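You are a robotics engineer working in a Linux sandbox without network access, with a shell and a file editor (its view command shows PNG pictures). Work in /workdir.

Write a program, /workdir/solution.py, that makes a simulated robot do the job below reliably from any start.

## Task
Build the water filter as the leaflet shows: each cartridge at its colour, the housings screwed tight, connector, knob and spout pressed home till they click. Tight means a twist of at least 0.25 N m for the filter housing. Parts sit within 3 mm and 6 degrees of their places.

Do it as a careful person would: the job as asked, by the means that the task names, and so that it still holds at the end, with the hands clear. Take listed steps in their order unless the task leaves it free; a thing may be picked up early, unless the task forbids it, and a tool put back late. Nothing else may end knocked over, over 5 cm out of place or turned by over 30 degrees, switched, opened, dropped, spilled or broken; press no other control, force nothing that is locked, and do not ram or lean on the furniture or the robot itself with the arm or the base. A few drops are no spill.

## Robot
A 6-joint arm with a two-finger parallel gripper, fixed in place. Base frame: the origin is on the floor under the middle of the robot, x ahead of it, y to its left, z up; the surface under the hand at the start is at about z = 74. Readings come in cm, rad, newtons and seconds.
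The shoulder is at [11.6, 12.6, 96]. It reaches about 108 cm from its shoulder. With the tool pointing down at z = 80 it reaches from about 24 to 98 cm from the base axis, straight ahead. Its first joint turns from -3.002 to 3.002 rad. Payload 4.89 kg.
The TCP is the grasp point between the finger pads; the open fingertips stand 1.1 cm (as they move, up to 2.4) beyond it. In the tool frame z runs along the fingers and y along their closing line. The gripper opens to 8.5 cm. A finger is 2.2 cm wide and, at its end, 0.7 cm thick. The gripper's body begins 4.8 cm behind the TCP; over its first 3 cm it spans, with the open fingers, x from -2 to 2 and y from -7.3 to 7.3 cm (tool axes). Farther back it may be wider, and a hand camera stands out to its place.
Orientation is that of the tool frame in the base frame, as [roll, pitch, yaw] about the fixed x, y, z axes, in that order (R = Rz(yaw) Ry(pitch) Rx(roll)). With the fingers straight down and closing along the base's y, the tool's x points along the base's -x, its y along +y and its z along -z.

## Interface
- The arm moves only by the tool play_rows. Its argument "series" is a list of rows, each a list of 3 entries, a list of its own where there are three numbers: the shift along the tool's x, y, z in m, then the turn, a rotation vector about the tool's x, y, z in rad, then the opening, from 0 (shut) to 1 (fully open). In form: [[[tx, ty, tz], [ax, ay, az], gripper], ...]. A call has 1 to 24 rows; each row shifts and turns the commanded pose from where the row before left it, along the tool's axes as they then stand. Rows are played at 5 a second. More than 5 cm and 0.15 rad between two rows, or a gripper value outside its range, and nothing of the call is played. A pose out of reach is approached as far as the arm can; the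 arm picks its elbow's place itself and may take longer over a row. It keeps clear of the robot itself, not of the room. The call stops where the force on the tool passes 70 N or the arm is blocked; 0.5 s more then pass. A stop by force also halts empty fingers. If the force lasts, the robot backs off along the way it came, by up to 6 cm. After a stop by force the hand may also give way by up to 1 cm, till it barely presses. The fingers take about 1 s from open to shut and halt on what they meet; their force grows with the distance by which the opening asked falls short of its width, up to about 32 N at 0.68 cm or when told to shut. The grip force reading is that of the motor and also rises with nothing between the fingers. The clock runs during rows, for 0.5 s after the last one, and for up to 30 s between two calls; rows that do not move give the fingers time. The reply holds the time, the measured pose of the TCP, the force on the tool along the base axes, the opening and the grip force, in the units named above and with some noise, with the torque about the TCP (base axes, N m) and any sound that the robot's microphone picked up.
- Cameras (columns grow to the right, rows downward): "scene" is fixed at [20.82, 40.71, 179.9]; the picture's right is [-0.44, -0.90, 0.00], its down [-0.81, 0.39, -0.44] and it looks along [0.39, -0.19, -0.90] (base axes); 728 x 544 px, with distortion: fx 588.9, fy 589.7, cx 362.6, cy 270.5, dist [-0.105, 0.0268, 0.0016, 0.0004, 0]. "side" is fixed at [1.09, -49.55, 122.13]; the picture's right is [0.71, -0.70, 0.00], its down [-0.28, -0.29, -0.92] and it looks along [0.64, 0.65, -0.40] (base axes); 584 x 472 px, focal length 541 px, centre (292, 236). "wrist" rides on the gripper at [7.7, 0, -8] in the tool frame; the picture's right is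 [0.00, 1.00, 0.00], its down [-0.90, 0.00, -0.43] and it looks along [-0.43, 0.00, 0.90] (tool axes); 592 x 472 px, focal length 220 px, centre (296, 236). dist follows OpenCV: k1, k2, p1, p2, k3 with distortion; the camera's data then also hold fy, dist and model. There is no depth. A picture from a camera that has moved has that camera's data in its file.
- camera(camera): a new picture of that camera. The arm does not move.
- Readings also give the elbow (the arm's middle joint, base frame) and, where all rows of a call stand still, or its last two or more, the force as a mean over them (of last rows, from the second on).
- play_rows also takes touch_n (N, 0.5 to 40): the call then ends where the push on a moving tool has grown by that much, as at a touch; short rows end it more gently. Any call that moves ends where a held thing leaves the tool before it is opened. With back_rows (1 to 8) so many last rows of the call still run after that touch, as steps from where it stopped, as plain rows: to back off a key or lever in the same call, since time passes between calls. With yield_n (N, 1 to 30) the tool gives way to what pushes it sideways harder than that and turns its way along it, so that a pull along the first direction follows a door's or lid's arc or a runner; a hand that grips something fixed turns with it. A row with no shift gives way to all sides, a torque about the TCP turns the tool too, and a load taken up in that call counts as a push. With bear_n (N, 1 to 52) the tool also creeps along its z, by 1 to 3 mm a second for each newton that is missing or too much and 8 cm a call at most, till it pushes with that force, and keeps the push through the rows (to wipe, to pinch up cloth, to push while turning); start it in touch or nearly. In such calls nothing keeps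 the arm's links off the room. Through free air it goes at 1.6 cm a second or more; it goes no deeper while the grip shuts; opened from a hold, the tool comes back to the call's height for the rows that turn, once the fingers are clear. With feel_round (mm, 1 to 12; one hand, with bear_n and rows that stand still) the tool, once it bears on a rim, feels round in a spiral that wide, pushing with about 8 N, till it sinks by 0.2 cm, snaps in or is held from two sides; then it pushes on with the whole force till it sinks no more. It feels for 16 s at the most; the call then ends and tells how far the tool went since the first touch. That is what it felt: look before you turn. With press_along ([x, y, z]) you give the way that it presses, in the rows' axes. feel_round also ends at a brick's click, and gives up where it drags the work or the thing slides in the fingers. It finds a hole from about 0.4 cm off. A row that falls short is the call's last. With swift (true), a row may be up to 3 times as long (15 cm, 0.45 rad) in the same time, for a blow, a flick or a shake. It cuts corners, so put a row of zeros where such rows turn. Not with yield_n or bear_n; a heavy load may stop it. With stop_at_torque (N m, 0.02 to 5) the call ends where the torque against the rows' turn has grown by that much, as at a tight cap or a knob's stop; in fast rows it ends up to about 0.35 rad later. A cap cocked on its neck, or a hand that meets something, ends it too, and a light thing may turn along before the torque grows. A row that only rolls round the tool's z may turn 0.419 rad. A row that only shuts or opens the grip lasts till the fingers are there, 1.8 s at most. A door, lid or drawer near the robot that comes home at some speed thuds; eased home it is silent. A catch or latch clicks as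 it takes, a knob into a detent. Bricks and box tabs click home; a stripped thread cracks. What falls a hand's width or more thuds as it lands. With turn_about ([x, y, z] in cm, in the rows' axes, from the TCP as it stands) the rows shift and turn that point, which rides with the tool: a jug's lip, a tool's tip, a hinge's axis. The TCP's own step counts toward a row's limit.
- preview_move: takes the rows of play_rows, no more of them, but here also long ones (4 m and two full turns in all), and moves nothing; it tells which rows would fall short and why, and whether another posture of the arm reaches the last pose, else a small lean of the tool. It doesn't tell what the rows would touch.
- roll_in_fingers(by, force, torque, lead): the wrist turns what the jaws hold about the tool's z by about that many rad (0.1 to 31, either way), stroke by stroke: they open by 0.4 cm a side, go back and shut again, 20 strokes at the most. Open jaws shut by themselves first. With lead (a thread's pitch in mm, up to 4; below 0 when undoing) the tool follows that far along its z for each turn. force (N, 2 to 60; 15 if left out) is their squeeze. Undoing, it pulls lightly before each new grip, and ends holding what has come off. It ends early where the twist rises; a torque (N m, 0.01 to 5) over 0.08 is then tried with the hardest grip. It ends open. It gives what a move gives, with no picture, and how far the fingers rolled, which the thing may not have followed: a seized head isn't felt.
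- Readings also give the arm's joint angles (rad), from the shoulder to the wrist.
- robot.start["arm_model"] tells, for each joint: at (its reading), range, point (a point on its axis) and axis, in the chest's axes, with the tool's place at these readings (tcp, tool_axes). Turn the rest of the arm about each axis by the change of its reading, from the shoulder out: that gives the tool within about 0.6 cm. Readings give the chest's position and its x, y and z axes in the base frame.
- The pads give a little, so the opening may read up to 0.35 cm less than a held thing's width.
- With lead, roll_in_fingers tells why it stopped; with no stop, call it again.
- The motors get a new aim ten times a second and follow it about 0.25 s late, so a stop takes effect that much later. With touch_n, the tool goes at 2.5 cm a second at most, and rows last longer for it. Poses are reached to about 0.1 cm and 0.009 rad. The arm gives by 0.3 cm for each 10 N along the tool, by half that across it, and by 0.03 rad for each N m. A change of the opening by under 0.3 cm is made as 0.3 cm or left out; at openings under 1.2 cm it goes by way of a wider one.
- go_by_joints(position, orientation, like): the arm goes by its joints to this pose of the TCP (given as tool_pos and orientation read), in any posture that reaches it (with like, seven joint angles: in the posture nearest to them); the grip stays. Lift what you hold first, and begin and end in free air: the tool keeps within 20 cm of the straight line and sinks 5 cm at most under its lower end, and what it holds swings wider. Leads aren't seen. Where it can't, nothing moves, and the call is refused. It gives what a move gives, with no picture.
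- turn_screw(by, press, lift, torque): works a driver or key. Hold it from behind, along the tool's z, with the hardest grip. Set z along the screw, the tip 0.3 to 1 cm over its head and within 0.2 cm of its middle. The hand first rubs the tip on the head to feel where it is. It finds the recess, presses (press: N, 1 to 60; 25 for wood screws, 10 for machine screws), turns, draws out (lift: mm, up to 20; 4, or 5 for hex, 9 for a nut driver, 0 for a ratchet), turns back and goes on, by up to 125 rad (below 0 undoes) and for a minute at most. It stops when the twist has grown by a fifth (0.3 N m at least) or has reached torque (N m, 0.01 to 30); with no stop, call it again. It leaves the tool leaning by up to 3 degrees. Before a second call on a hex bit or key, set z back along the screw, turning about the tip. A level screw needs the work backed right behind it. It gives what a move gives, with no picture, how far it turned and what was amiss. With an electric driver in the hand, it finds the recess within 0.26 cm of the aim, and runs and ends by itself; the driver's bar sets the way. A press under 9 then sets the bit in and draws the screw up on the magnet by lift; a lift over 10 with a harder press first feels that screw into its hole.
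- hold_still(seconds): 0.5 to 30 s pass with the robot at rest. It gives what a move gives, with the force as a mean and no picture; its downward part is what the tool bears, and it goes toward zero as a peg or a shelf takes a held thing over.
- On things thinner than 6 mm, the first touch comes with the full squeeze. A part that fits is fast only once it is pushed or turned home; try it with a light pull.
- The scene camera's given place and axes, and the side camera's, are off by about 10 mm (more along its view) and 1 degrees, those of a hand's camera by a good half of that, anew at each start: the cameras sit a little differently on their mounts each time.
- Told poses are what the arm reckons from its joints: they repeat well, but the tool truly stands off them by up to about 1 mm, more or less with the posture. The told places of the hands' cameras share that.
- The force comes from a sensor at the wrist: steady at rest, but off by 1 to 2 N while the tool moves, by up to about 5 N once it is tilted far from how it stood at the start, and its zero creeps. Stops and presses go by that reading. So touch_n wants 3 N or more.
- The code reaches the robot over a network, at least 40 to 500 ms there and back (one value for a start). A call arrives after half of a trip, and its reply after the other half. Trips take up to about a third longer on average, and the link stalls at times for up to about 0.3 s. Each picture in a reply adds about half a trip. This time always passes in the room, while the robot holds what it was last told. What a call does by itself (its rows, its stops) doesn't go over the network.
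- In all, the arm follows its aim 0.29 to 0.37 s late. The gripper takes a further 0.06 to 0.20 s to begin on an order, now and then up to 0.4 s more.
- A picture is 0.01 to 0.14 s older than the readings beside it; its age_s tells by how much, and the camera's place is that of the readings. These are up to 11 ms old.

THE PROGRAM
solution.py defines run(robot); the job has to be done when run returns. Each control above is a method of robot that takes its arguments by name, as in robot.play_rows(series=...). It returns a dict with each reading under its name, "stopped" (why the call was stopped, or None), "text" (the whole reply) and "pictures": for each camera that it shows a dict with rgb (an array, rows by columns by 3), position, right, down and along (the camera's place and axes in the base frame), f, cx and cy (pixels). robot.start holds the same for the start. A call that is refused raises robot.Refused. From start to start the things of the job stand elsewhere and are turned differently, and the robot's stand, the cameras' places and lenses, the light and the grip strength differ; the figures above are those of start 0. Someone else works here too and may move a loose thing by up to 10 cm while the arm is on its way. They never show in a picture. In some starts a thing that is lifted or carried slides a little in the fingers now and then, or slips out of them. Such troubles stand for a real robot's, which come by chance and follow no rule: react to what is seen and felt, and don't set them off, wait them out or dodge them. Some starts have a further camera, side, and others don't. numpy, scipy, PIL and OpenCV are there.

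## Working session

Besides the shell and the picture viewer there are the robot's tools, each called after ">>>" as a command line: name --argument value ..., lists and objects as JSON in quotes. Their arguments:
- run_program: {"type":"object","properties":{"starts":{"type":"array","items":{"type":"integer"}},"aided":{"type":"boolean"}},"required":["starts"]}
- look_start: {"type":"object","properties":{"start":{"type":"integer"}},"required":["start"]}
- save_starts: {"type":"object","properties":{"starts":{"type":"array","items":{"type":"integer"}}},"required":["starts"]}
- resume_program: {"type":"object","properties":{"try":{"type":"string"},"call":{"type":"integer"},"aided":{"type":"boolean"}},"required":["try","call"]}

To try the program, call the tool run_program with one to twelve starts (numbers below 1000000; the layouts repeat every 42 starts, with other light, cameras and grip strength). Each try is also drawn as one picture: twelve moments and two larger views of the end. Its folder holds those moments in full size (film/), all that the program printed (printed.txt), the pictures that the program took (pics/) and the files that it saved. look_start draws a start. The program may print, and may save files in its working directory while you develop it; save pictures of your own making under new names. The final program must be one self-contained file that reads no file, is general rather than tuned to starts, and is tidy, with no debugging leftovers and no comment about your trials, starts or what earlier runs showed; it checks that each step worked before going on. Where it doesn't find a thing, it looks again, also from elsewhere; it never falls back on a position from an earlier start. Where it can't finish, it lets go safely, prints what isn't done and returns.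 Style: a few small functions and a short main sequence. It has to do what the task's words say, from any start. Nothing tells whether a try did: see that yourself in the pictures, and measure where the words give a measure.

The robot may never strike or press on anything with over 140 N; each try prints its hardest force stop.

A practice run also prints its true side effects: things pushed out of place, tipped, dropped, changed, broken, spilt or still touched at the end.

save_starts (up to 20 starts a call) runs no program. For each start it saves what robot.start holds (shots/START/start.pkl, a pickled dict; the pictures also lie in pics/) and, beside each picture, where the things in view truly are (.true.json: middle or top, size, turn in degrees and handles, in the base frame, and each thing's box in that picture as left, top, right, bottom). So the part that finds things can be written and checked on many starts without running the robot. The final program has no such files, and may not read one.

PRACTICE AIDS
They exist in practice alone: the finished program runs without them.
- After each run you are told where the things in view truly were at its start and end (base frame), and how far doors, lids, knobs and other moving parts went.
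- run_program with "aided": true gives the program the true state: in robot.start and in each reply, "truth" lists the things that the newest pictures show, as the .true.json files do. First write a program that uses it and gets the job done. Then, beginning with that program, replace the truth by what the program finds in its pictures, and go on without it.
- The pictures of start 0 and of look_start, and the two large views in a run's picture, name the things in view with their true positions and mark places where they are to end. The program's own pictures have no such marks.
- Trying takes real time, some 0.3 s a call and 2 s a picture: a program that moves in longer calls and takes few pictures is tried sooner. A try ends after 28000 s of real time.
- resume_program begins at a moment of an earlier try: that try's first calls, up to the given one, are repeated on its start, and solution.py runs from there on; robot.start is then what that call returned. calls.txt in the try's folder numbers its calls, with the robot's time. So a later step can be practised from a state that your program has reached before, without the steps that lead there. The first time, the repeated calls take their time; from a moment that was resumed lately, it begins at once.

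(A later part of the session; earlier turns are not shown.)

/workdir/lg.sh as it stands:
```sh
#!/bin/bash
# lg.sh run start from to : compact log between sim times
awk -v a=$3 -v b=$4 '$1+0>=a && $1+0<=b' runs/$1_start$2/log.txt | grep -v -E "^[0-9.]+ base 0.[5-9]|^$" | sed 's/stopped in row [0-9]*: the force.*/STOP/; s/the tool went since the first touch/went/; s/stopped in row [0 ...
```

```bash
cd /workdir && cat dev/src/10_geometry.py dev/src/20_arm.py
```

```text
"""Builds the water filter: seals, cartridges, caps, housings, knob, connector, collar, spout.

Lengths are in cm, angles in rad and forces in N. A pose is a 4 x 4 matrix in the robot's base frame.
"""
from collections import namedtuple
from functools import lru_cache
from itertools import islice, product

import cv2
import numpy as np
from scipy import ndimage
from scipy.spatial.transform import Rotation

X, Y, Z = np.eye(3)
TABLE = 74.0
BOARD = 1.0


class Setback(Exception):
    """A step went wrong in a way that another attempt may mend."""


# ---------------------------------------------------------------- geometry

def unit(v):
    return v / (np.linalg.norm(v, axis=-1, keepdims=True) + 1e-12)


def turn(vector):
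    return Rotation.from_rotvec(vector).as_matrix()


def turn_vector(rotation):
    return Rotation.from_matrix(rotation).as_rotvec()


def heading(angle):
    return np.array([np.cos(angle), np.sin(angle), 0.0])


def bearing(v):
    return np.arctan2(v[1], v[0])


def level_distance(a, b):
    return np.linalg.norm((a - b)[..., :2], axis=-1)


def angle_between(a, b):
    return np.arccos(np.clip(unit(a) @ unit(b), -1, 1))


def pose(place=(0, 0, 0), rotation=np.eye(3)):
    matrix = np.eye(4)
    matrix[:3, :3], matrix[:3, 3] = rotation, place
    return matrix


FLIP = pose(rotation=np.diag([1.0, -1.0, -1.0]))


def inverse(frame):
    return pose(-frame[:3, 3] @ frame[:3, :3], frame[:3, :3].T)


def apply(frame, points):
    return np.asarray(points) @ frame[:3, :3].T + frame[:3, 3]


def shifted(frame, shift):
    return pose(frame[:3, 3] + shift, frame[:3, :3])


def swing(a, b):
    """The smallest rotation that takes direction a to direction b."""
    normal = np.cross(a, b)
    if np.linalg.norm(normal) < 1e-6:
        normal = np.cross(a, [0.6, 0.8, 0.01])
    return turn(unit(normal) * angle_between(a, b))


def along(place, axis):
    return pose(place, swing(Z, axis))


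def between(a, b, share):
    rotation = a[:3, :3] @ turn(share * turn_vector(a[:3, :3].T @ b[:3, :3]))
    return pose(a[:3, 3] + share * (b[:3, 3] - a[:3, 3]), rotation)


def hand_down(yaw, lean=0.0):
    """Tool axes with the fingers down, the camera facing the bearing yaw and the fingers leaning that way."""
    return turn(yaw * Z) @ turn(-lean * Y) @ np.diag([-1.0, 1.0, -1.0])


# ---------------------------------------------------------------- the arm

FULL_OPENING = 8.5
SHOULDER = np.array([6.0, 0.0, 96.0])
REACH = 80.8
ROLL_LIMIT = 2.95
HAND_BALLS = np.array([[8.3, 0, -9.7, 2.6], [5.3, 0, -12, 1.6], [-5, 0, -11.3, 2.5]] + [[0, 0, z, 4.1] for z in (-12.5, -15, -18, -21)])


def tip_depth(opening):
    """How far the fingertips stand beyond the TCP."""
    return np.sqrt(5.75 ** 2 - (opening / 2 - 0.57) ** 2) - 3.3


def wrist_joints(place, pointing):
    """The middles of the three wrist joints, from the forearm out, for a TCP and the way that the fingers point."""
    last = place - 24.2 * pointing
    span = last - SHOULDER
    side = heading(bearing(span) - np.arcsin(13.4 / max(np.hypot(*span[:2]), 14)) + np.pi / 2)
    middle = last - 10 * unit(np.cross(pointing, side))
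    return np.array([middle - 13.4 * side, middle, last])


def roll_of(goal):
    """The last joint's angle at a tool pose."""
    _, middle, last = wrist_joints(goal[:3, 3], goal[:3, 2])
    return np.arctan2((last - middle) @ goal[:3, 1], (middle - last) @ goal[:3, 0])


def rolled(place, pointing, roll):
    """The tool pose with the last joint at a given angle."""
    _, middle, last = wrist_joints(place, pointing)
    x = turn(roll * pointing) @ unit(middle - last)
    return pose(place, np.array([x, np.cross(pointing, x), pointing]).T)


def overreach(goal):
    return np.linalg.norm(wrist_joints(goal[:3, 3], goal[:3, 2])[0] - SHOULDER) - REACH


def arm_balls(tool):
    """Balls (x, y, z, radius) that cover the hand's body and camera, the wrist and the forearm, in that order."""
    first, middle, last = wrist_joints(tool[:3, 3], tool[:3, 2])
    span = np.linalg.norm(first - SHOULDER)
    way, part = (first - SHOULDER) / span, (42.5 ** 2 - 39.2 ** 2 + span ** 2) / (2 * span)
    elbow = SHOULDER + part * way + np.sqrt(max(42.5 ** 2 - part ** 2, 0)) * unit(Z - way[2] * way)
    links = [last, 1.3 * last - 0.3 * middle, middle, 1.2 * middle - 0.2 * first, (middle + first) / 2, *np.linspace(first, elbow, 8)]
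    return np.vstack([np.c_[apply(tool, HAND_BALLS[:, :3]), HAND_BALLS[:, 3]], np.c_[links, np.full(len(links), 5.5)]])


def reachable(goal, spare=0.0):
    """Whether the arm gets there, with some room to spare between its own links."""
    if not 16 + 4 * spare - REACH < overreach(goal) < 0 or abs(roll_of(goal)) > ROLL_LIMIT - 0.05 * spare:
        return False
    balls = arm_balls(goal)
    hand, forearm = balls[:len(HAND_BALLS)], balls[-8:]
    apart = np.linalg.norm(hand[:, None, :3] - forearm[:, :3], axis=2) - hand[:, 3:] - forearm[:, 3]
    return apart.min() > 0.3 + 0.5 * spare and (np.hypot(*(balls[:-7] - [*SHOULDER, 0])[:, :2].T) - balls[:-7, 3]).min() > 11 + spare


def drawn_in(goal, spare=0.0):
    """The pose, drawn level toward the robot as far as the arm's reach asks."""
    while overreach(goal) > -spare and np.hypot(*goal[:2, 3]) > 40:
        goal = shifted(goal, -0.4 * heading(bearing(goal[:3, 3] - SHOULDER)))
    return goal


def line(start, goal, step=4.3, swivel=0.13, via=()):
    """Poses along a move, straight or by way of some places. The last joint turns evenly and so never passes its ends."""
    rolls = roll_of(start), roll_of(goal)
    tilt = turn_vector(swing(start[:3, 2], goal[:3, 2]))
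    corners = np.array([start[:3, 3], *via, goal[:3, 3]])
    runs = np.r_[0, np.cumsum(np.linalg.norm(np.diff(corners, axis=0), axis=1))]
    count = int(runs[-1] / step) + 1
    while True:
        poses = [start] + [rolled([np.interp(share * runs[-1], runs, column) for column in corners.T], turn(share * tilt) @ start[:3, 2],
                                  rolls[0] + share * (rolls[1] - rolls[0])) for share in np.arange(1, count + 1) / count]
        widest = max(np.linalg.norm(turn_vector(a[:3, :3].T @ b[:3, :3])) for a, b in zip(poses, poses[1:]))
        if widest <= swivel:
            return poses[1:]
        count = max(count + 1, int(count * widest / swivel))


class Arm:
    """Plays poses as rows, and keeps the commanded pose and the latest readings."""

    def __init__(self, robot):
        self.robot = robot
        self.asked, self.clicks = FULL_OPENING, 0
        self.read(robot.start)
        self.aim = self.pose

    def read(self, reply):
        self.reply = reply
        self.pose = pose(reply["tool_pos"], Rotation.from_euler("xyz", reply["orientation"]).as_matrix())
        self.opening, self.twist = reply["opening"], reply["wrist_torque"][2]
        self.clicks += "snap" in reply["text"] or "click" in reply["text"]

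    def play(self, poses, **options):
        """Plays one row for each pose. Returns why it stopped, or None."""
        for first in range(0, len(poses), 24):
            rows = []
            for goal in poses[first:first + 24]:
                change = inverse(self.aim) @ goal
                rows.append([(change[:3, 3] / 100).tolist(), turn_vector(change[:3, :3]).tolist(), float(self.asked / FULL_OPENING)])
                self.aim = goal
            self.read(self.robot.play_rows(series=rows, **options))
            stop, pressed = self.reply["stopped"], np.linalg.norm(self.reply["contact_force"]) > 12
            astray = np.linalg.norm(self.pose[:3, 3] - self.aim[:3, 3]) > 0.8 or np.abs(self.pose - self.aim)[:3, :3].max() > 0.03
            if stop or "bear_n" in options:
                self.aim, astray = self.pose, False
            elif not pressed:
                self.aim = between(self.aim, self.pose, 1.0 if astray else 0.6)
            if stop or astray:
                return stop or "the arm fell short"
        return None

    def move(self, *goals, smooth=False):
        """Goes through free air, smoothly or with a short rest at each corner."""
        poses = [self.aim]
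        for goal in goals:
            if not np.allclose(goal, poses[-1], atol=1e-3):
                poses += line(poses[-1], goal) + [goal] * (not smooth or goal is goals[-1])
        stop = self.play(poses[1:] or poses)
        if stop:
            raise Setback(f"a move was cut short ({stop})")

    def settle(self, goal):
        """Goes to a pose, and corrects what is left of the arm's own error."""
        self.move(goal)
        if np.linalg.norm((self.pose - goal)[:2, 3]) > 0.06:
            self.move(goal)

    def feel(self, goal, force, step=0.5):
        """Goes slowly toward a pose. Returns whether something met the hand on the way."""
        return bool(self.play(line(self.aim, goal, step) + [goal], touch_n=force))

    def roll(self, angle, pace, **options):
        """Turns the tool about its own axis."""
        count = int(abs(angle) / pace) + 1
        return self.play([self.aim @ pose(rotation=turn(angle * k / count * Z)) for k in range(1, count + 1)], **options)

    def grip(self, opening):
        self.asked = min(opening, FULL_OPENING)
        self.play([self.aim])
```

>>> run_program --starts '[200,201,202,203,204,205,206,207,208,209,210,211]'

```text
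start 200: the program ran to its end; ended at 1169 s after 577 calls; force stops 0; side effects: none; picture: runs/022_start200/film.png
truly, at the start (base frame, cm): filter base middle [69.2, 18.0, 76.6], turned -88.0 degrees; housing seal middle [63.0, 58.5, 75.9], turned -90.0 degrees; sediment cartridge middle [81.5, 48.9, 79.2], turned 176.0 degrees; end cap middle [54.4, 60.2, 74.6], turned 15.0 degrees; housing seal middle [63.0, 51.5, 75.9], turned -90.0 degrees; carbon cartridge middle [87.8, 45.7, 78.2], turned 109.0 degrees; end cap middle [71.0, 51.5, 75.6], turned -90.0 degrees; housing seal middle [63.0, 44.5, 75.9], turned -90.0 degrees; mineral cartridge middle [86.5, 59.1, 78.2], turned 177.0 degrees; end cap middle [57.9, 16.9, 74.6], turned 37.0 degrees; spout collar middle [51.5, -22.0, 74.6], turned -118.0 degrees; filter housing middle [79.0, -6.7, 79.9], turned -90.0 degrees; filter housing middle [77.2, -15.2, 77.7], turned -25.0 degrees; filter housing middle [79.0, -22.3, 79.9], turned -90.0 degrees; hose connector middle [53.6, -8.7, 74.9], turned 65.0 degrees; filter spout middle [66.3, -22.5, 82.9], turned -90.0 degrees
truly, at the end (base frame, cm): filter base middle [69.1, 18.0, 76.6], turned -88.0 degrees; housing seal middle [69.3, 12.3, 77.0], turned -117.0 degrees; sediment cartridge middle [68.8, 29.2, 81.0], turned 163.0 degrees; end cap middle [69.2, 20.7, 85.0], turned -45.0 degrees; housing seal middle [69.1, 20.6, 77.0], turned -116.0 degrees; carbon cartridge middle [69.1, 20.7, 81.0], turned 141.0 degrees; end cap middle [69.4, 12.2, 85.0], turned -134.0 degrees; housing seal middle [68.8, 29.1, 77.0], turned -105.0 degrees; mineral cartridge middle [69.3, 12.2, 81.0], turned 150.0 degrees; end cap middle [68.8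, 29.2, 85.0], turned 53.0 degrees; spout collar middle [71.0, 6.0, 77.4], turned -12.0 degrees; filter housing middle [68.8, 29.2, 82.1], turned -65.0 degrees; filter housing middle [69.3, 12.2, 82.1], turned 130.0 degrees; filter housing middle [69.1, 20.7, 82.1], turned -51.0 degrees; hose connector middle [68.7, 34.6, 78.8], turned -42.0 degrees; filter spout middle [68.3, 6.0, 84.8], turned -88.0 degrees
433  a move was cut short (stopped in row 16: the held thing left the tool;
1001  a move was cut short (stopped in row 14: the held thing left the tool;
The filter is built.
end 1168 cpu 193

start 201: the program ran to its end; ended at 1112 s after 512 calls; force stops 0; side effects: none; picture: runs/022_start201/film.png
truly, at the start (base frame, cm): filter base middle [57.7, 8.3, 76.6], turned -90.0 degrees; housing seal middle [53.0, 48.5, 75.9], turned -90.0 degrees; sediment cartridge middle [78.9, 45.5, 78.2], turned 126.0 degrees; end cap middle [71.2, 46.1, 75.6], turned 63.0 degrees; housing seal middle [53.0, 41.5, 75.9], turned -90.0 degrees; carbon cartridge middle [67.9, 35.7, 79.2], turned -67.0 degrees; end cap middle [61.0, 41.5, 75.6], turned -90.0 degrees; housing seal middle [53.0, 34.5, 75.9], turned -90.0 degrees; mineral cartridge middle [76.7, 54.2, 78.2], turned 71.0 degrees; end cap middle [42.4, 34.3, 74.6], turned 52.0 degrees; spout collar middle [38.5, -12.7, 74.6], turned 163.0 degrees; filter housing middle [67.2, -14.5, 77.7], turned 90.0 degrees; filter housing middle [78.1, -30.3, 76.7], turned 80.0 degrees; filter housing middle [69.0, -32.3, 79.9], turned -90.0 degrees; hose connector middle [55.0, -13.4, 75.9], turned 42.0 degrees; filter spout middle [56.3, -32.5, 82.9], turned -90.0 degrees
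truly, at the end (base frame, cm): filter base middle [57.7, 8.3, 76.6], turned -90.0 degrees; housing seal middle [57.7, 2.5, 77.0], turned -136.0 degrees; sediment cartridge middle [57.7, 19.4, 81.0], turned 90.0 degrees; end cap middle [57.7, 2.4, 85.0], turned 19.0 degrees; housing seal middle [57.7, 10.9, 77.0], turned -120.0 degrees; carbon cartridge middle [57.8, 11.0, 81.0], turned -82.0 degrees; end cap middle [57.8, 11.0, 85.0], turned -118.0 degrees; housing seal middle [57.7, 19.4, 77.0], turned -106.0 degrees; mineral cartridge middle [57.7, 2.5, 81.0], turned 102.0 degrees; end cap middle [57.8, 19.4, 85.0], turned 22.0 degrees; spout collar middle [59.3, -3.8, 77.4], turned 14.0 degrees; filter housing middle [57.7, 11.0, 82.1], turned 135.0 degrees; filter housing middle [57.7, 2.5, 82.1], turned 144.0 degrees; filter housing middle [57.7, 19.5, 82.1], turned -52.0 degrees; hose connector middle [57.7, 24.9, 78.8], turned -77.0 degrees; filter spout middle [56.5, -3.7, 84.8], turned -91.0 degrees
The filter is built.
end 1112 cpu 172

start 202: the program ran to its end; ended at 1332 s after 649 calls; force stops 0; side effects: none; picture: runs/022_start202/film.png
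truly, at the start (base frame, cm): filter base middle [59.2, 9.5, 76.6], turned -92.0 degrees; housing seal middle [53.0, 48.5, 75.9], turned -90.0 degrees; sediment cartridge middle [71.9, 42.8, 79.2], turned -24.0 degrees; end cap middle [72.0, 61.4, 74.6], turned 97.0 degrees; housing seal middle [53.0, 41.5, 75.9], turned -90.0 degrees; carbon cartridge middle [66.5, 25.3, 75.9], turned -1.0 degrees; end cap middle [61.0, 41.5, 75.6], turned -90.0 degrees; housing seal middle [53.0, 34.5, 75.9], turned -90.0 degrees; mineral cartridge middle [76.9, 53.2, 78.2], turned 178.0 degrees; end cap middle [62.4, 53.3, 75.2], turned 38.0 degrees; spout collar middle [46.3, 1.8, 74.6], turned -50.0 degrees; filter housing middle [66.7, -19.6, 77.7], turned 61.0 degrees; filter housing middle [76.9, -24.6, 77.3], turned 0.0 degrees; filter housing middle [65.7, -30.5, 77.7], turned -167.0 degrees; hose connector middle [51.8, -18.3, 75.9], turned -137.0 degrees; filter spout middle [56.3, -32.5, 82.9], turned -90.0 degrees
truly, at the end (base frame, cm): filter base middle [59.2, 9.4, 76.6], turned -93.0 degrees; housing seal middle [58.9, 3.7, 77.0], turned -135.0 degrees; sediment cartridge middle [59.7, 20.7, 81.0], turned -42.0 degrees; end cap middle [59.0, 3.6, 85.0], turned 123.0 degrees; housing seal middle [59.3, 12.1, 77.0], turned -122.0 degrees; carbon cartridge middle [59.3, 12.1, 81.0], turned 94.0 degrees; end cap middle [59.7, 20.6, 85.0], turned -107.0 degrees; housing seal middle [59.6, 20.5, 77.0], turned -112.0 degrees; mineral cartridge middle [59.0, 3.6, 81.0], turned 130.0 degrees; end cap middle [59.3, 12.1, 85.0], turned -19.0 degrees; spout collar middle [60.2, -2.6, 77.4], turned 38.0 degrees; filter housing middle [59.6, 20.6, 82.1], turned -140.0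 degrees; filter housing middle [58.9, 3.6, 82.1], turned 92.0 degrees; filter housing middle [59.3, 12.1, 82.1], turned 64.0 degrees; hose connector middle [59.9, 26.0, 78.8], turned 125.0 degrees; filter spout middle [57.5, -2.5, 84.8], turned -92.0 degrees
597  a move was cut short (stopped in row 9: the held thing left the tool; 
The filter is built.
end 1331 cpu 220

start 203: the program ran to its end; ended at 1289 s after 585 calls; force stops 0; side effects: none; picture: runs/022_start203/film.png
truly, at the start (base frame, cm): filter base middle [66.4, -5.2, 76.6], turned -101.0 degrees; housing seal middle [58.0, 33.5, 75.9], turned -90.0 degrees; sediment cartridge middle [80.1, 26.5, 78.2], turned 7.0 degrees; end cap middle [47.5, 23.0, 74.6], turned 76.0 degrees; housing seal middle [58.0, 26.5, 75.9], turned -90.0 degrees; carbon cartridge middle [80.0, 19.7, 78.2], turned -10.0 degrees; end cap middle [66.0, 26.5, 75.6], turned -90.0 degrees; housing seal middle [58.0, 19.5, 75.9], turned -90.0 degrees; mineral cartridge middle [67.5, 44.7, 75.8], turned -2.0 degrees; end cap middle [90.0, 27.0, 74.6], turned 140.0 degrees; spout collar middle [72.7, -47.9, 75.6], turned -122.0 degrees; filter housing middle [83.1, -34.7, 76.7], turned -162.0 degrees; filter housing middle [71.9, -36.5, 77.7], turned -151.0 degrees; filter housing middle [82.4, -45.8, 76.7], turned 83.0 degrees; hose connector middle [57.0, -23.6, 74.9], turned -70.0 degrees; filter spout middle [61.3, -47.5, 82.9], turned -90.0 degrees
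truly, at the end (base frame, cm): filter base middle [66.4, -5.2, 76.6], turned -101.0 degrees; housing seal middle [65.3, -10.9, 77.0], turned -130.0 degrees; sediment cartridge middle [68.5, 5.8, 81.0], turned -4.0 degrees; end cap middle [68.5, 5.8, 85.0], turned 65.0 degrees; housing seal middle [66.8, -2.6, 77.0], turned -119.0 degrees; carbon cartridge middle [66.9, -2.6, 81.0], turned -96.0 degrees; end cap middle [66.9, -2.6, 85.0], turned -116.0 degrees; housing seal middle [68.4, 5.7, 77.0], turned -101.0 degrees; mineral cartridge middle [65.3, -10.9, 81.0], turned -40.0 degrees; end cap middle [65.3, -10.9, 85.0], turned 129.0 degrees; spout collar middle [65.7, -17.3, 77.4], turned 3.0 degrees; filter housing middle [66.9, -2.6, 82.1], turned -26.0 degrees; filter housing middle [68.5, 5.8, 82.1], turned 111.0 degrees; filter housing middle [65.3, -10.9, 82.1], turned 120.0 degrees; hose connector middle [69.5, 11.1, 78.8], turned 94.0 degrees; filter spout middle [62.9, -16.8, 84.8], turned -100.0 degrees
479  a move was cut short (stopped in row 11: the held thing left the tool;
1103  a move was cut short (stopped in row 10: the held thing left the tool;
The filter is built.
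end 1289 cpu 189

start 204: the program ran to its end; ended at 1307 s after 634 calls; force stops 0; side effects: none; picture: runs/022_start204/film.png
truly, at the start (base frame, cm): filter base middle [42.7, 47.6, 76.6], turned -49.0 degrees; housing seal middle [11.3, 74.5, 75.9], turned -47.0 degrees; sediment cartridge middle [27.7, 80.4, 79.2], turned -47.0 degrees; end cap middle [26.1, 87.8, 75.6], turned -90.0 degrees; housing seal middle [16.1, 69.4, 75.9], turned -47.0 degrees; carbon cartridge middle [32.8, 77.2, 79.2], turned -13.0 degrees; end cap middle [21.9, 74.9, 75.6], turned -47.0 degrees; housing seal middle [20.9, 64.3, 75.9], turned -47.0 degrees; mineral cartridge middle [9.9, 85.0, 78.2], turned 177.0 degrees; end cap middle [21.2, 50.6, 74.6], turned -154.0 degrees; spout collar middle [41.7, 32.0, 74.6], turned -136.0 degrees; filter housing middle [67.7, 37.0, 79.9], turned -45.0 degrees; filter housing middle [80.8, 37.4, 76.7], turned -127.0 degrees; filter housing middle [75.8, 28.9, 77.7], turned -28.0 degrees; hose connector middle [59.6, 24.0, 75.9], turned -86.0 degrees; filter spout middle [69.9, 16.8, 82.9], turned -45.0 degrees
truly, at the end (base frame, cm): filter base middle [42.7, 47.6, 76.6], turned -49.0 degrees; housing seal middle [46.4, 43.3, 77.0], turned -95.0 degrees; sediment cartridge middle [35.3, 56.1, 81.0], turned -100.0 degrees; end cap middle [46.5, 43.3, 85.0], turned -117.0 degrees; housing seal middle [40.9, 49.6, 77.0], turned -80.0 degrees; carbon cartridge middle [40.9, 49.6, 81.0], turned -32.0 degrees; end cap middle [40.9, 49.7, 85.0], turned -92.0 degrees; housing seal middle [35.3, 56.0, 77.0], turned -68.0 degrees; mineral cartridge middle [46.5, 43.3, 81.0], turned -65.0 degrees; end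 cap middle [35.3, 56.1, 85.0], turned -173.0 degrees; spout collar middle [51.8, 39.6, 77.4], turned -50.0 degrees; filter housing middle [35.3, 56.0, 82.1], turned -19.0 degrees; filter housing middle [46.5, 43.3, 82.1], turned 13.0 degrees; filter housing middle [40.9, 49.7, 82.1], turned 83.0 degrees; hose connector middle [31.7, 60.1, 78.8], turned -114.0 degrees; filter spout middle [49.7, 37.8, 84.8], turned -49.0 degrees
278  a move was cut short (stopped in row 8: the held thing left the tool; 
487  a move was cut short (stopped in row 17: the held thing left the tool;
697  a move was cut short (stopped in row 14: the held thing left the tool;
741  a move was cut short (stopped in row 17: the held thing left the tool;
The filter is built.
end 1307 cpu 251

start 205: the program ran to its end; ended at 1095 s after 550 calls; force stops 0; side effects: none; picture: runs/022_start205/film.png
truly, at the start (base frame, cm): filter base middle [68.1, 10.2, 76.6], turned -85.0 degrees; housing seal middle [63.0, 48.5, 75.9], turned -90.0 degrees; sediment cartridge middle [79.0, 41.5, 79.2], turned -90.0 degrees; end cap middle [89.3, 43.6, 74.6], turned 68.0 degrees; housing seal middle [63.0, 41.5, 75.9], turned -90.0 degrees; carbon cartridge middle [77.7, 32.5, 79.2], turned -179.0 degrees; end cap middle [71.0, 41.5, 75.6], turned -90.0 degrees; housing seal middle [63.0, 34.5, 75.9], turned -90.0 degrees; mineral cartridge middle [84.7, 55.9, 78.2], turned -113.0 degrees; end cap middle [75.8, 57.4, 74.6], turned -62.0 degrees; spout collar middle [48.2, -31.1, 74.6], turned 14.0 degrees; filter housing middle [77.0, -17.2, 77.7], turned -11.0 degrees; filter housing middle [79.0, -24.5, 79.9], turned -90.0 degrees; filter housing middle [87.0, -28.7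, 77.2], turned 6.0 degrees; hose connector middle [55.5, -18.9, 74.9], turned -20.0 degrees; filter spout middle [66.3, -32.5, 82.9], turned -90.0 degrees
truly, at the end (base frame, cm): filter base middle [68.1, 10.2, 76.6], turned -85.0 degrees; housing seal middle [68.5, 4.4, 77.0], turned -126.0 degrees; sediment cartridge middle [67.1, 21.3, 81.0], turned -100.0 degrees; end cap middle [68.6, 4.3, 85.0], turned 43.0 degrees; housing seal middle [67.9, 12.8, 77.0], turned -115.0 degrees; carbon cartridge middle [67.8, 12.8, 81.0], turned 171.0 degrees; end cap middle [67.1, 21.3, 85.0], turned -100.0 degrees; housing seal middle [67.1, 21.2, 77.0], turned -102.0 degrees; mineral cartridge middle [68.6, 4.3, 81.0], turned -154.0 degrees; end cap middle [67.9, 12.8, 85.0], turned 4.0 degrees; spout collar middle [70.7, -1.6, 77.4], turned 139.0 degrees; filter housing middle [67.8, 12.8, 82.1], turned 144.0 degrees; filter housing middle [67.1, 21.3, 82.1], turned -61.0 degrees; filter housing middle [68.6, 4.4, 82.1], turned 133.0 degrees; hose connector middle [66.6, 26.7, 78.8], turned 170.0 degrees; filter spout middle [67.9, -1.9, 84.8], turned -84.0 degrees
734  the housing has something in the way of the fingers
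The filter is built.
end 1095 cpu 193

start 206: the program ran to its end; ended at 1253 s after 631 calls; force stops 0; side effects: none; picture: runs/022_start206/film.png
truly, at the start (base frame, cm): filter base middle [61.1, -17.0, 76.6], turned -100.0 degrees; housing seal middle [58.4, 25.3, 75.9], turned -90.0 degrees; sediment cartridge middle [84.9, 22.6, 75.8], turned 99.0 degrees; end cap middle [46.4, 26.8, 74.6], turned -139.0 degrees; housing seal middle [58.3, 18.3, 75.9], turned -90.0 degrees; carbon cartridge middle [73.2, 1.5, 75.8], turned -4.0 degrees; end cap middle [66.3, 18.2, 75.6], turned -90.0 degrees; housing seal middle [58.2, 11.3, 75.9], turned -90.0 degrees; mineral cartridge middle [72.2, 30.8, 78.2], turned 0.0 degrees; end cap middle [92.9, 16.0, 74.6], turned 99.0 degrees; spout collar middle [74.8, -24.0, 74.6], turned 24.0 degrees; filter housing middle [79.6, -42.2, 77.4], turned 0.0 degrees; filter housing middle [74.0, -49.5, 79.9], turned -90.0 degrees; filter housing middle [74.0, -57.3, 79.9], turned -90.0 degrees; hose connector middle [54.4, -40.2, 75.9], turned 27.0 degrees; filter spout middle [61.3, -57.5, 82.9], turned -90.0 degrees
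truly, at the end (base frame, cm): filter base middle [61.1, -17.0, 76.6], turned -100.0 degrees; housing seal middle [60.2, -22.7, 77.0], turned -144.0 degrees; sediment cartridge middle [63.0, -6.0, 81.0], turned 3.0 degrees; end cap middle [63.0, -5.9, 85.0], turned -164.0 degrees; housing seal middle [61.5, -14.3, 77.0], turned -116.0 degrees; carbon cartridge middle [61.6, -14.3, 81.0], turned 27.0 degrees; end cap middle [61.6, -14.3, 85.0], turned -115.0 degrees; housing seal middle [63.0, -5.9, 77.0], turned -118.0 degrees; mineral cartridge middle [60.1, -22.7, 81.0], turned -56.0 degrees; end cap middle [60.2, -22.7, 85.0], turned 98.0 degrees; spout collar middle [60.7, -29.0, 77.4], turned 156.0 degrees; filter housing middle [60.1, -22.7, 82.1], turned 74.0 degrees; filter housing middle [63.0, -5.9, 82.1], turned -64.0 degrees; filter housing middle [61.6, -14.3, 82.1], turned 28.0 degrees; hose connector middle [63.9, -0.6, 78.8], turned 138.0 degrees; filter spout middle [57.9, -28.6, 84.8], turned -100.0 degrees
104  the seal does not sit right
584  a move was cut short (stopped in row 1: the held thing left the tool; 
1112  a move was cut short (the arm fell short)
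1142  a move was cut short (stopped in row 5: the held thing left the tool; 
The filter is built.
end 1253 cpu 193

start 207: the program ran to its end; ended at 1330 s after 624 calls; force stops 0; side effects: none; picture: runs/022_start207/film.png
truly, at the start (base frame, cm): filter base middle [64.5, 30.7, 76.6], turned -89.0 degrees; housing seal middle [58.0, 68.5, 75.9], turned -90.0 degrees; sediment cartridge middle [81.3, 60.2, 78.2], turned 55.0 degrees; end cap middle [53.9, 45.0, 74.6], turned 27.0 degrees; housing seal middle [58.0, 61.5, 75.9], turned -90.0 degrees; carbon cartridge middle [74.1, 43.5, 78.2], turned 1.0 degrees; end cap middle [66.0, 61.5, 75.6], turned -90.0 degrees; housing seal middle [58.0, 54.5, 75.9], turned -90.0 degrees; mineral cartridge middle [72.3, 64.5, 79.2], turned -45.0 degrees; end cap middle [50.2, 60.9, 74.6], turned -158.0 degrees; spout collar middle [54.1, -5.0, 75.6], turned -29.0 degrees; filter housing middle [71.9, 3.6, 77.7], turned -15.0 degrees; filter housing middle [74.0, -4.5, 79.9], turned -90.0 degrees; filter housing middle [81.3, -12.4, 76.7], turned -102.0 degrees; hose connector middle [58.4, 6.4, 75.9], turned -168.0 degrees; filter spout middle [61.3, -12.5, 82.9], turned -90.0 degrees
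truly, at the end (base frame, cm): filter base middle [64.4, 30.7, 76.6], turned -89.0 degrees; housing seal middle [64.4, 25.0, 77.0], turned -119.0 degrees; sediment cartridge middle [64.2, 42.0, 81.0], turned 55.0 degrees; end cap middle [64.2, 42.0, 85.0], turned 28.0 degrees; housing seal middle [64.3, 33.5, 77.0], turned -120.0 degrees; carbon cartridge middle [64.3, 33.5, 81.0], turned -13.0 degrees; end cap middle [64.4, 24.9, 85.0], turned -105.0 degrees; housing seal middle [64.2, 42.0, 77.0], turned -121.0 degrees; mineral cartridge middle [64.4, 24.9, 81.0], turned -60.0 degrees; end cap middle [64.3, 33.5, 85.0], turned -106.0 degrees; spout collar middle [66.2, 18.7, 77.4], turned 54.0 degrees; filter housing middle [64.3, 33.4, 82.1], turned 139.0 degrees; filter housing middle [64.2, 41.9, 82.1], turned -51.0 degrees; filter housing middle [64.4, 24.9, 82.1], turned -153.0 degrees; hose connector middle [64.1, 47.3, 78.8], turned 173.0 degrees; filter spout middle [63.4, 18.7, 84.8], turned -88.0 degrees
678  a move was cut short (stopped in row 5: the held thing left the tool; 
1115  the collar was not found
The filter is built.
end 1329 cpu 300

start 208: the program ran to its end; ended at 1078 s after 528 calls; force stops 0; side effects: none; picture: runs/022_start208/film.png
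truly, at the start (base frame, cm): filter base middle [61.9, -4.5, 76.6], turned -92.0 degrees; housing seal middle [60.3, 33.6, 75.9], turned -89.0 degrees; sediment cartridge middle [85.8, 26.4, 75.8], turned -86.0 degrees; end cap middle [57.0, 45.7, 74.6], turned -164.0 degrees; housing seal middle [60.4, 26.6, 75.9], turned -89.0 degrees; carbon cartridge middle [82.6, 20.1, 78.2], turned 90.0 degrees; end cap middle [68.4, 26.8, 75.6], turned -89.0 degrees; housing seal middle [60.6, 19.6, 75.9], turned -89.0 degrees; mineral cartridge middle [74.2, 42.3, 78.2], turned 136.0 degrees; end cap middle [46.7, 5.2, 74.6], turned -110.0 degrees; spout collar middle [85.4, -47.1, 74.6], turned -78.0 degrees; filter housing middle [71.1, -29.6, 77.7], turned 90.0 degrees; filter housing middle [83.5, -38.5, 76.7], turned 179.0 degrees; filter housing middle [71.8, -42.8, 77.7], turned 149.0 degrees; hose connector middle [56.3, -29.2, 75.9], turned -123.0 degrees; filter spout middle [61.3, -47.5, 82.9], turned -90.0 degrees
truly, at the end (base frame, cm): 
The filter is built.
end 1077 cpu 157

start 209: the program ran to its end; ended at 1139 s after 525 calls; force stops 0; side effects: none; picture: runs/022_start209/film.png
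truly, at the start (base frame, cm): filter base middle [69.0, 19.0, 76.6], turned -90.0 degrees; housing seal middle [63.0, 58.5, 75.9], turned -90.0 degrees; sediment cartridge middle [79.5, 48.1, 79.2], turned -43.0 degrees; end cap middle [53.7, 65.2, 74.6], turned 10.0 degrees; housing seal middle [63.0, 51.5, 75.9], turned -90.0 degrees; carbon cartridge middle [88.3, 46.2, 78.2], turned -45.0 degrees; end cap middle [71.0, 51.5, 75.6], turned -90.0 degrees; housing seal middle [63.0, 44.5, 75.9], turned -90.0 degrees; mineral cartridge middle [82.8, 65.1, 78.2], turned -47.0 degrees; end cap middle [78.0, 27.0, 74.6], turned 87.0 degrees; spout collar middle [77.7, 4.9, 74.6], turned -7.0 degrees; filter housing middle [79.0, -6.7, 79.9], turned -90.0 degrees; filter housing middle [76.2, -14.7, 77.7], turned 101.0 degrees; filter housing middle [79.0, -22.3, 79.9], turned -90.0 degrees; hose connector middle [55.0, -9.0, 74.9], turned -15.0 degrees; filter spout middle [66.3, -22.5, 82.9], turned -90.0 degrees
truly, at the end (base frame, cm): filter base middle [68.9, 18.9, 76.6], turned -90.0 degrees; housing seal middle [68.9, 13.2, 77.0], turned -116.0 degrees; sediment cartridge middle [69.0, 30.2, 81.0], turned -57.0 degrees; end cap middle [68.9, 30.1, 85.0], turned -20.0 degrees; housing seal middle [68.9, 21.6, 77.0], turned -119.0 degrees; carbon cartridge middle [69.0, 21.6, 81.0], turned -14.0 degrees; end cap middle [69.0, 21.6, 85.0], turned -120.0 degrees; housing seal middle [69.0, 30.1, 77.0], turned -105.0 degrees; mineral cartridge middle [69.0, 13.1, 81.0], turned -77.0 degrees; end cap middle [69.0, 13.1, 85.0], turned 119.0 degrees; spout collar middle [70.6, 7.0, 77.4], turned 38.0 degrees; filter housing middle [68.9, 30.1, 82.1], turned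 -66.0 degrees; filter housing middle [69.0, 13.1, 82.1], turned 132.0 degrees; filter housing middle [68.9, 21.6, 82.1], turned -37.0 degrees; hose connector middle [68.9, 35.5, 78.8], turned 79.0 degrees; filter spout middle [67.8, 6.9, 84.8], turned -89.0 degrees
397  the cap is no longer there
The filter is built.
end 1138 cpu 178

start 210: the program ran to its end; ended at 1216 s after 540 calls; force stops 0; side effects: none; picture: runs/022_start210/film.png
truly, at the start (base frame, cm): filter base middle [57.0, 20.4, 76.6], turned -83.0 degrees; housing seal middle [53.0, 58.5, 75.9], turned -90.0 degrees; sediment cartridge middle [75.7, 47.6, 78.2], turned -158.0 degrees; end cap middle [70.2, 55.4, 75.6], turned 102.0 degrees; housing seal middle [53.0, 51.5, 75.9], turned -90.0 degrees; carbon cartridge middle [68.2, 34.1, 75.8], turned 93.0 degrees; end cap middle [61.0, 51.5, 75.6], turned -90.0 degrees; housing seal middle [53.0, 44.5, 75.9], turned -90.0 degrees; mineral cartridge middle [62.1, 67.3, 75.9], turned -176.0 degrees; end cap middle [61.0, 44.5, 75.6], turned -90.0 degrees; spout collar middle [46.9, -13.1, 74.6], turned 42.0 degrees; filter housing middle [69.0, -6.7, 79.9], turned -90.0 degrees; filter housing middle [69.0, -14.5, 79.9], turned -90.0 degrees; filter housing middle [69.0, -22.3, 79.9], turned -90.0 degrees; hose connector middle [44.9, -4.1, 74.9], turned -83.0 degrees; filter spout middle [56.3, -22.5, 82.9], turned -90.0 degrees
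truly, at the end (base frame, cm): filter base middle [56.9, 20.4, 76.6], turned -83.0 degrees; housing seal middle [57.6, 14.7, 77.0], turned -145.0 degrees; sediment cartridge middle [55.5, 31.5, 81.0], turned -166.0 degrees; end cap middle [57.6, 14.6, 85.0], turned 63.0 degrees; housing seal middle [56.6, 23.1, 77.0], turned -129.0 degrees; carbon cartridge middle [56.6, 23.1, 81.0], turned 160.0 degrees; end cap middle [55.5, 31.4, 85.0], turned -98.0 degrees; housing seal middle [55.5, 31.6, 77.0], turned -113.0 degrees; mineral cartridge middle [57.6, 14.6, 81.0], turned -69.0 degrees; end cap middle [56.6, 23.1, 85.0], turned -111.0 degrees; spout collar middle [59.9, 8.6, 77.4], turned 124.0 degrees; filter housing middle [55.6, 31.5, 82.1], turned -45.0 degrees; filter housing middle [56.6, 23.1, 82.1], turned -62.0 degrees; filter housing middle [57.6, 14.6, 82.1], turned -60.0 degrees; hose connector middle [54.9, 36.9, 78.8], turned -179.0 degrees; filter spout middle [57.1, 8.3, 84.8], turned -83.0 degrees
440  the cap did not come between the fingers
The filter is built.
end 1216 cpu 187

start 211: the program ran to its end; ended at 1444 s after 685 calls; force stops 0; side effects: none; picture: runs/022_start211/film.png
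truly, at the start (base frame, cm): filter base middle [63.9, 25.3, 76.6], turned -89.0 degrees; housing seal middle [58.2, 64.6, 75.9], turned -90.0 degrees; sediment cartridge middle [74.2, 57.6, 79.2], turned -90.0 degrees; end cap middle [40.5, 36.7, 74.6], turned -66.0 degrees; housing seal middle [58.2, 57.6, 75.9], turned -90.0 degrees; carbon cartridge middle [70.7, 40.4, 75.8], turned -6.0 degrees; end cap middle [66.2, 57.6, 75.6], turned -90.0 degrees; housing seal middle [58.2, 50.6, 75.9], turned -90.0 degrees; mineral cartridge middle [77.0, 63.6, 79.2], turned -54.0 degrees; end cap middle [51.6, 24.5, 74.6], turned -113.0 degrees; spout collar middle [61.5, 2.5, 75.4], turned 100.0 degrees; filter housing middle [74.0, -1.7, 79.9], turned -90.0 degrees; filter housing middle [74.2, -12.0, 77.7], turned 89.0 degrees; filter housing middle [86.0, -19.7, 76.7], turned 72.0 degrees; hose connector middle [52.6, -5.0, 74.9], turned 171.0 degrees; filter spout middle [61.3, -17.5, 82.9], turned -90.0 degrees
truly, at the end (base frame, cm): filter base middle [63.8, 25.3, 76.6], turned -89.0 degrees; housing seal middle [63.9, 19.6, 77.0], turned -134.0 degrees; sediment cartridge middle [63.7, 36.4, 81.0], turned -103.0 degrees; end cap middle [63.6, 36.5, 85.0], turned -142.0 degrees; housing seal middle [63.7, 28.1, 77.0], turned -110.0 degrees; carbon cartridge middle [63.8, 27.9, 81.0], turned -63.0 degrees; end cap middle [63.8, 19.4, 85.0], turned -117.0 degrees; housing seal middle [63.6, 36.5, 77.0], turned -118.0 degrees; mineral cartridge middle [63.9, 19.5, 81.0], turned -141.0 degrees; end cap middle [63.8, 27.9, 85.0], turned -84.0 degrees; spout collar middle [65.6, 13.3, 77.4], turned 75.0 degrees; filter housing middle [63.6, 36.5, 82.1],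 turned -68.0 degrees; filter housing middle [63.8, 28.0, 82.1], turned 13.0 degrees; filter housing middle [63.9, 19.5, 82.1], turned -21.0 degrees; hose connector middle [63.6, 41.9, 78.8], turned 152.0 degrees; filter spout middle [62.8, 13.3, 84.8], turned -90.0 degrees
127  a move was cut short (stopped in row 16: the held thing left the tool;
188  the seal does not sit right
404  the carbon cartridge has something in the way of the fingers
870  a move was cut short (stopped in row 8: the held thing left the tool; 
913  a move was cut short (stopped in row 18: the held thing left the tool;
The filter is built.
end 1444 cpu 246
```

View /workdir/runs/022_start208/film.png

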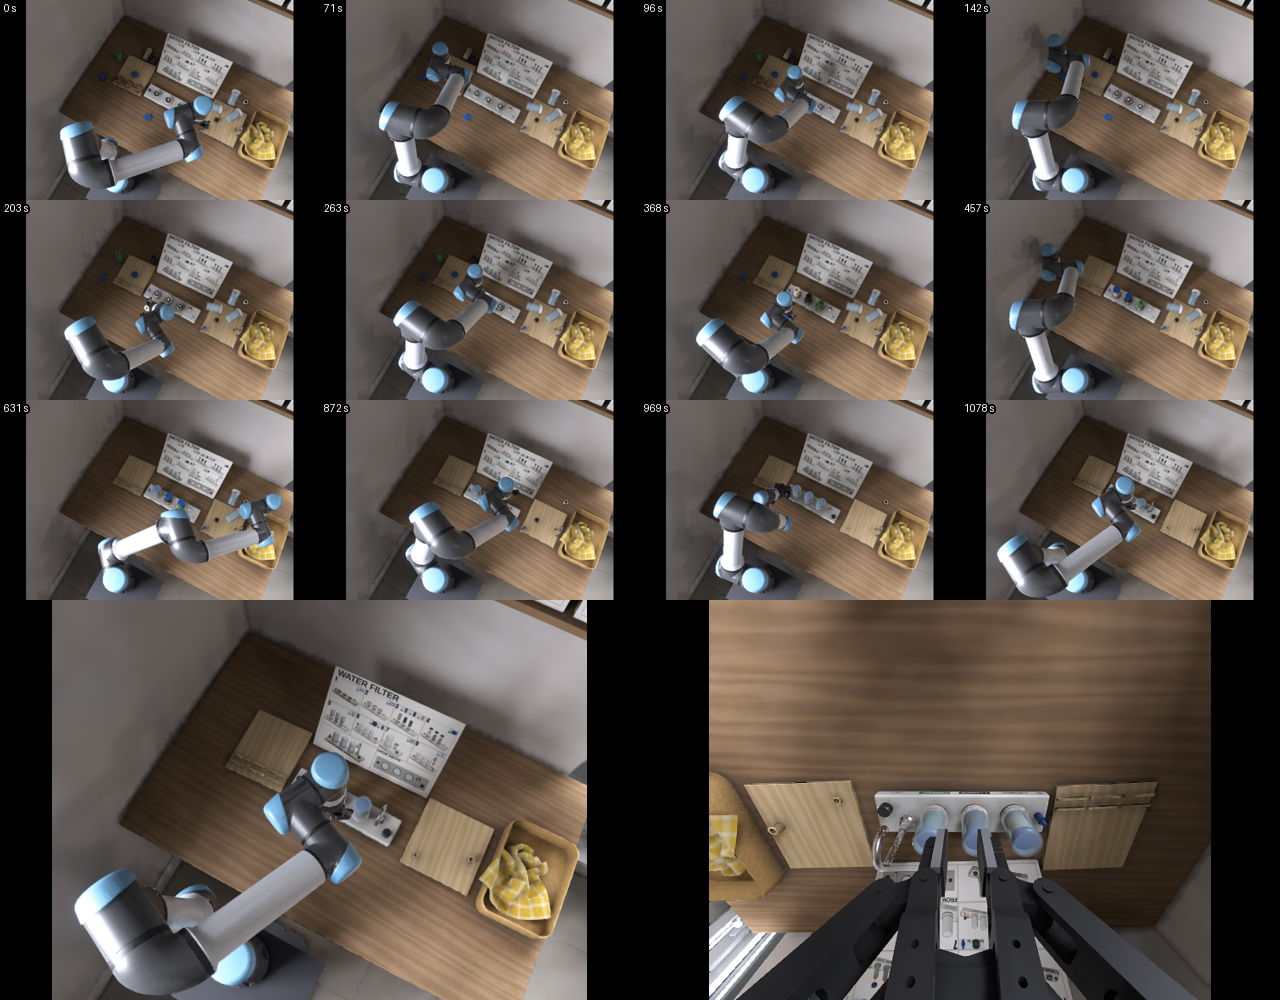

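```bash
cd /workdir; ls runs/022_start208 | grep -v pkl; ls runs/022_start208/film; for s in 200 201 202 203 204 205 206 207 208 209 210 211; do echo -n "$s: "; grep -E "DONE" runs/022_start$s/log.txt | wc -l | tr '\n' ' '; grep -E "snap|click" runs/022_start$s/log.txt | wc -l | tr '\n' ' '; awk '/ screw bear/ {for(i=1;i<=NF;i++) if($i=="Tz") v=$(i+1)} /DONE housing/ {printf "%s ", v}' runs/022_start$s/log.txt; echo; done
```

```text
calls.txt
err.txt
film
film.png
log.txt
pics
printed.txt
solution.py
00_0s.png
01_71s.png
02_96s.png
03_142s.png
04_203s.png
05_263s.png
06_368s.png
07_457s.png
08_631s.png
09_872s.png
10_969s.png
11_1078s.png
200: 16 3 0.49 0.55 0.62 
201: 16 3 0.48 0.51 0.52 
202: 16 3 0.69 0.49 0.52 
203: 16 3 0.60 0.52 0.55 
204: 16 3 0.48 0.52 0.52 
205: 16 3 0.51 0.74 0.54 
206: 15 3 0.54 0.70 0.74 
207: 16 3 0.67 0.50 0.53 
208: 16 3 0.56 0.53 0.48 
209: 16 3 0.47 0.48 0.52 
210: 16 3 0.48 0.91 0.50 
211: 16 3 0.46 0.55 0.52 
```

```bash
cd /workdir && ./lg.sh 022 206 1070 1260 190; echo; ./lg.sh 022 207 960 1230 170
```

```text
1070.80 picked w 1.75 f 36.10 [0.01 0.00 -0.03]
1080.50 #136 inhand 0.81 0.79 [-0.03 -0.01 -0.03] deg 0.24 
1083.10 #137 inhand 0.83 0.82 [0.01 -0.01 0.00] deg 0.53 
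    1086.40 insert touch=4 at [-17.76 -1.13 7.43] F [-1.70 -1.10 -1.00] Tz 0.19 w 1.75 STOP
    1104.70 insert bear_=25 feel_=3 at [-17.72 -1.28 6.40] F [3.80 8.30 8.00] Tz 0.43 w 1.75 went: [-0.13, -0.06, -0.1]
    1108.70 insert touch=25 at [-17.71 -1.24 5.74] F [6.10 8.10 25.40] Tz 0.40 w 1.75 heard: snap
1108.70 inserted short -0.42 [-0.04 -0.09]
    1112.40 let_go at [-17.21 -1.23 10.62] F [-2.20 -1.30 -1.00] Tz 0.25 w 2.76
1112.40 SETBACK let_go a move was cut short (the arm fell short)
1112.40 recover
1121.70 #139 inspect collar True 0.72 [4.64 14.68 0.63] moved [0.01 -0.04 -0.01] 
1121.70 grasp 8 s cost 2.99 slant -0.00 lean 0.00 gap 1.50 seats True roll 0.00
1138.10 picked w 3.36 f 36.00 [0.07 0.00 0.03]
    1142.70 line_up at [6.76 10.83 10.40] F [-0.70 -0.60 -0.30] Tz 0.00 w 2.03 stopped in row 5: the held thing left the tool; the commanded pose is now the measured one
1142.70 SETBACK line_up a move was cut short (stopped in row 5: the held thing left the tool; the commanded pose is now the measured one)
1142.70 recover
1145.70 search_near
1153.20 audit
1153.20 refind_base
1166.40 #148 inspect collar True 0.66 [5.47 13.10 0.63] moved [0.02 -0.03 -0.06] 
1166.40 grasp 9 s cost 3.02 slant 0.00 lean 0.00 gap 1.50 seats True roll 0.51
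1184.50 picked w 3.36 f 36.20 [0.01 0.00 0.08]
1192.80 #150 inhand 0.62 0.62 [0.00 -0.01 -0.02] deg 0.23 
1195.40 #151 inhand 0.66 0.66 [-0.00 -0.00 -0.02] deg 0.45 
    1199.30 insert touch=4 at [11.96 1.59 6.76] F [-1.20 -0.70 0.10] Tz 0.01 w 3.29
    1201.10 insert touch=4 at [11.96 1.64 5.54] F [-0.80 -0.50 0.60] Tz 0.00 w 3.29 STOP
1201.10 inserted short 0.18 [0.04 -0.00]
1204.00 #152 SITS collar 0.83 [-0.00 0.02 0.16] deg 0.88 
1204.00 DONE collar  
1210.80 #154 inspect spout True 0.58 [39.36 10.32 1.08] moved [0.06 -0.01 0.02] 
1210.80 grasp 3 s cost 2.81 slant -28.00 lean 31.72 gap 1.50 seats True roll -1.03
1223.90 picked w 1.15 f 36.20 [-0.09 0.00 0.04]
1230.30 #156 inhand 0.62 0.59 [0.04 -0.00 -0.02] deg 0.14 
1234.50 #157 inhand 0.69 0.67 [-0.07 0.04 0.02] deg 0.38 
1242.50 tapped in short 1.36 [-0.04 0.00 -1.36]
    1248.00 insert_spout touch=19 at [11.96 1.19 16.15] F [-1.00 -0.70 -0.20] Tz 0.11 w 1.15 heard: snap STOP
1248.00 inserted short 0.12
1250.80 DONE spout  
1250.80 withdraw

    971.00 screw bear_=6 stop_=0.2 at [5.86 -0.01 12.07] F [-3.00 -7.10 5.40] Tz 0.01 w 5.36
    986.00 screw bear_=12 stop_=0.15 at [5.75 0.02 12.02] F [-1.90 -5.90 9.90] Tz 0.01 w 5.28
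    991.50 screw bear_=12 stop_=0.15 at [5.72 0.07 11.98] F [-1.80 -6.10 11.90] Tz 0.02 w 5.28
    997.00 screw bear_=12 stop_=0.15 at [5.74 0.11 11.94] F [0.90 -5.00 11.90] Tz 0.13 w 5.28
    998.30 screw bear_=12 stop_=0.15 at [5.75 0.12 11.94] F [2.60 -0.10 0.50] Tz -0.34 w 5.28 TORQ
    999.20 screw bear_=12 at [5.75 0.12 11.93] F [-0.20 -2.00 8.30] Tz 0.09 w 5.28
    1000.10 screw bear_=12 at [5.76 0.12 11.93] F [-1.70 -0.30 10.20] Tz 0.30 w 5.28
    1001.00 screw bear_=12 at [5.77 0.13 11.91] F [-3.50 -0.70 11.90] Tz 0.53 w 5.28
1004.50 DONE housing  
1010.20 #121 inspect knob True 0.88 [30.21 0.28 1.60] moved [-0.03 -0.01 -0.11] 
1010.20 grasp 4 s cost 1.22 slant -0.00 lean 0.31 gap 1.50 seats True roll 0.03
1023.60 picked w 2.75 f 35.80 [-0.02 0.00 -0.02]
1028.80 #123 inhand 0.39 0.40 [-0.01 0.00 -0.06] deg 0.38 
1031.30 #124 inhand 0.37 0.43 [0.00 0.00 0.01] deg 0.31 
    1035.40 insert touch=4 at [16.05 -1.81 6.11] F [1.70 -1.10 -0.40] Tz -0.02 w 2.75 STOP
    1042.80 insert bear_=25 feel_=3 at [16.08 -1.78 5.45] F [1.00 0.10 1.20] Tz 0.02 w 2.75 went: [-0.02, -0.02, -0.11] heard: snap SANK
1042.80 inserted short -0.27 [0.05 -0.06]
1046.30 DONE knob  
1052.80 #127 inspect connector True 0.70 [6.49 -7.44 0.88] moved [-0.03 0.03 0.07] 
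1052.80 grasp 2 s cost 10.38 slant 50.00 lean 40.06 gap 1.50 seats True roll 0.15
1063.00 picked w 1.76 f 34.10 [-0.02 0.00 0.00]
1073.50 #129 inhand 0.48 0.50 [0.06 -0.00 -0.02] deg 0.08 
1076.10 #130 inhand 0.51 0.50 [0.01 0.00 -0.00] deg 0.55 
    1079.80 insert touch=4 at [-18.09 -1.51 6.15] F [0.30 0.10 -0.60] Tz -0.05 w 1.76
    1081.10 insert touch=4 at [-18.08 -1.49 5.89] F [-0.20 -1.20 2.20] Tz 0.06 w 1.76
    1087.50 insert bear_=25 feel_=3 at [-18.14 -1.62 5.84] F [0.70 0.00 1.50] Tz -0.06 w 1.76 went: [-0.13, 0.04, -0.07] SANK
    1091.00 insert touch=25 at [-18.15 -1.60 5.63] F [0.40 -1.40 4.00] Tz 0.00 w 1.79 heard: snap STOP
1091.00 inserted short 0.02 [-0.08 -0.01]
1094.00 DONE connector  
1102.80 search_near
1115.00 #137 inspect collar False 0.47 [-12.39 9.80 0.35] moved [0.00 0.00 0.00] 
1115.00 SETBACK find_loose the collar was not found
1115.00 recover
1145.30 search_everywhere
1145.30 survey
1169.70 #147 found collar 0.59 [35.56 -10.85 1.50] 
1169.70 #147 found spout 0.46 [43.25 -0.46 0.86] 
1169.70 missing [] cpu 277
1205.60 #149 inspect collar True 0.65 [35.57 -10.80 1.46] moved [0.05 -0.01 -0.04] 
1205.60 grasp 9 s cost 3.69 slant -0.00 lean 3.33 gap 1.50 seats True roll -0.22
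1227.30 picked w 3.36 f 36.00 [0.01 0.00 0.02]
```

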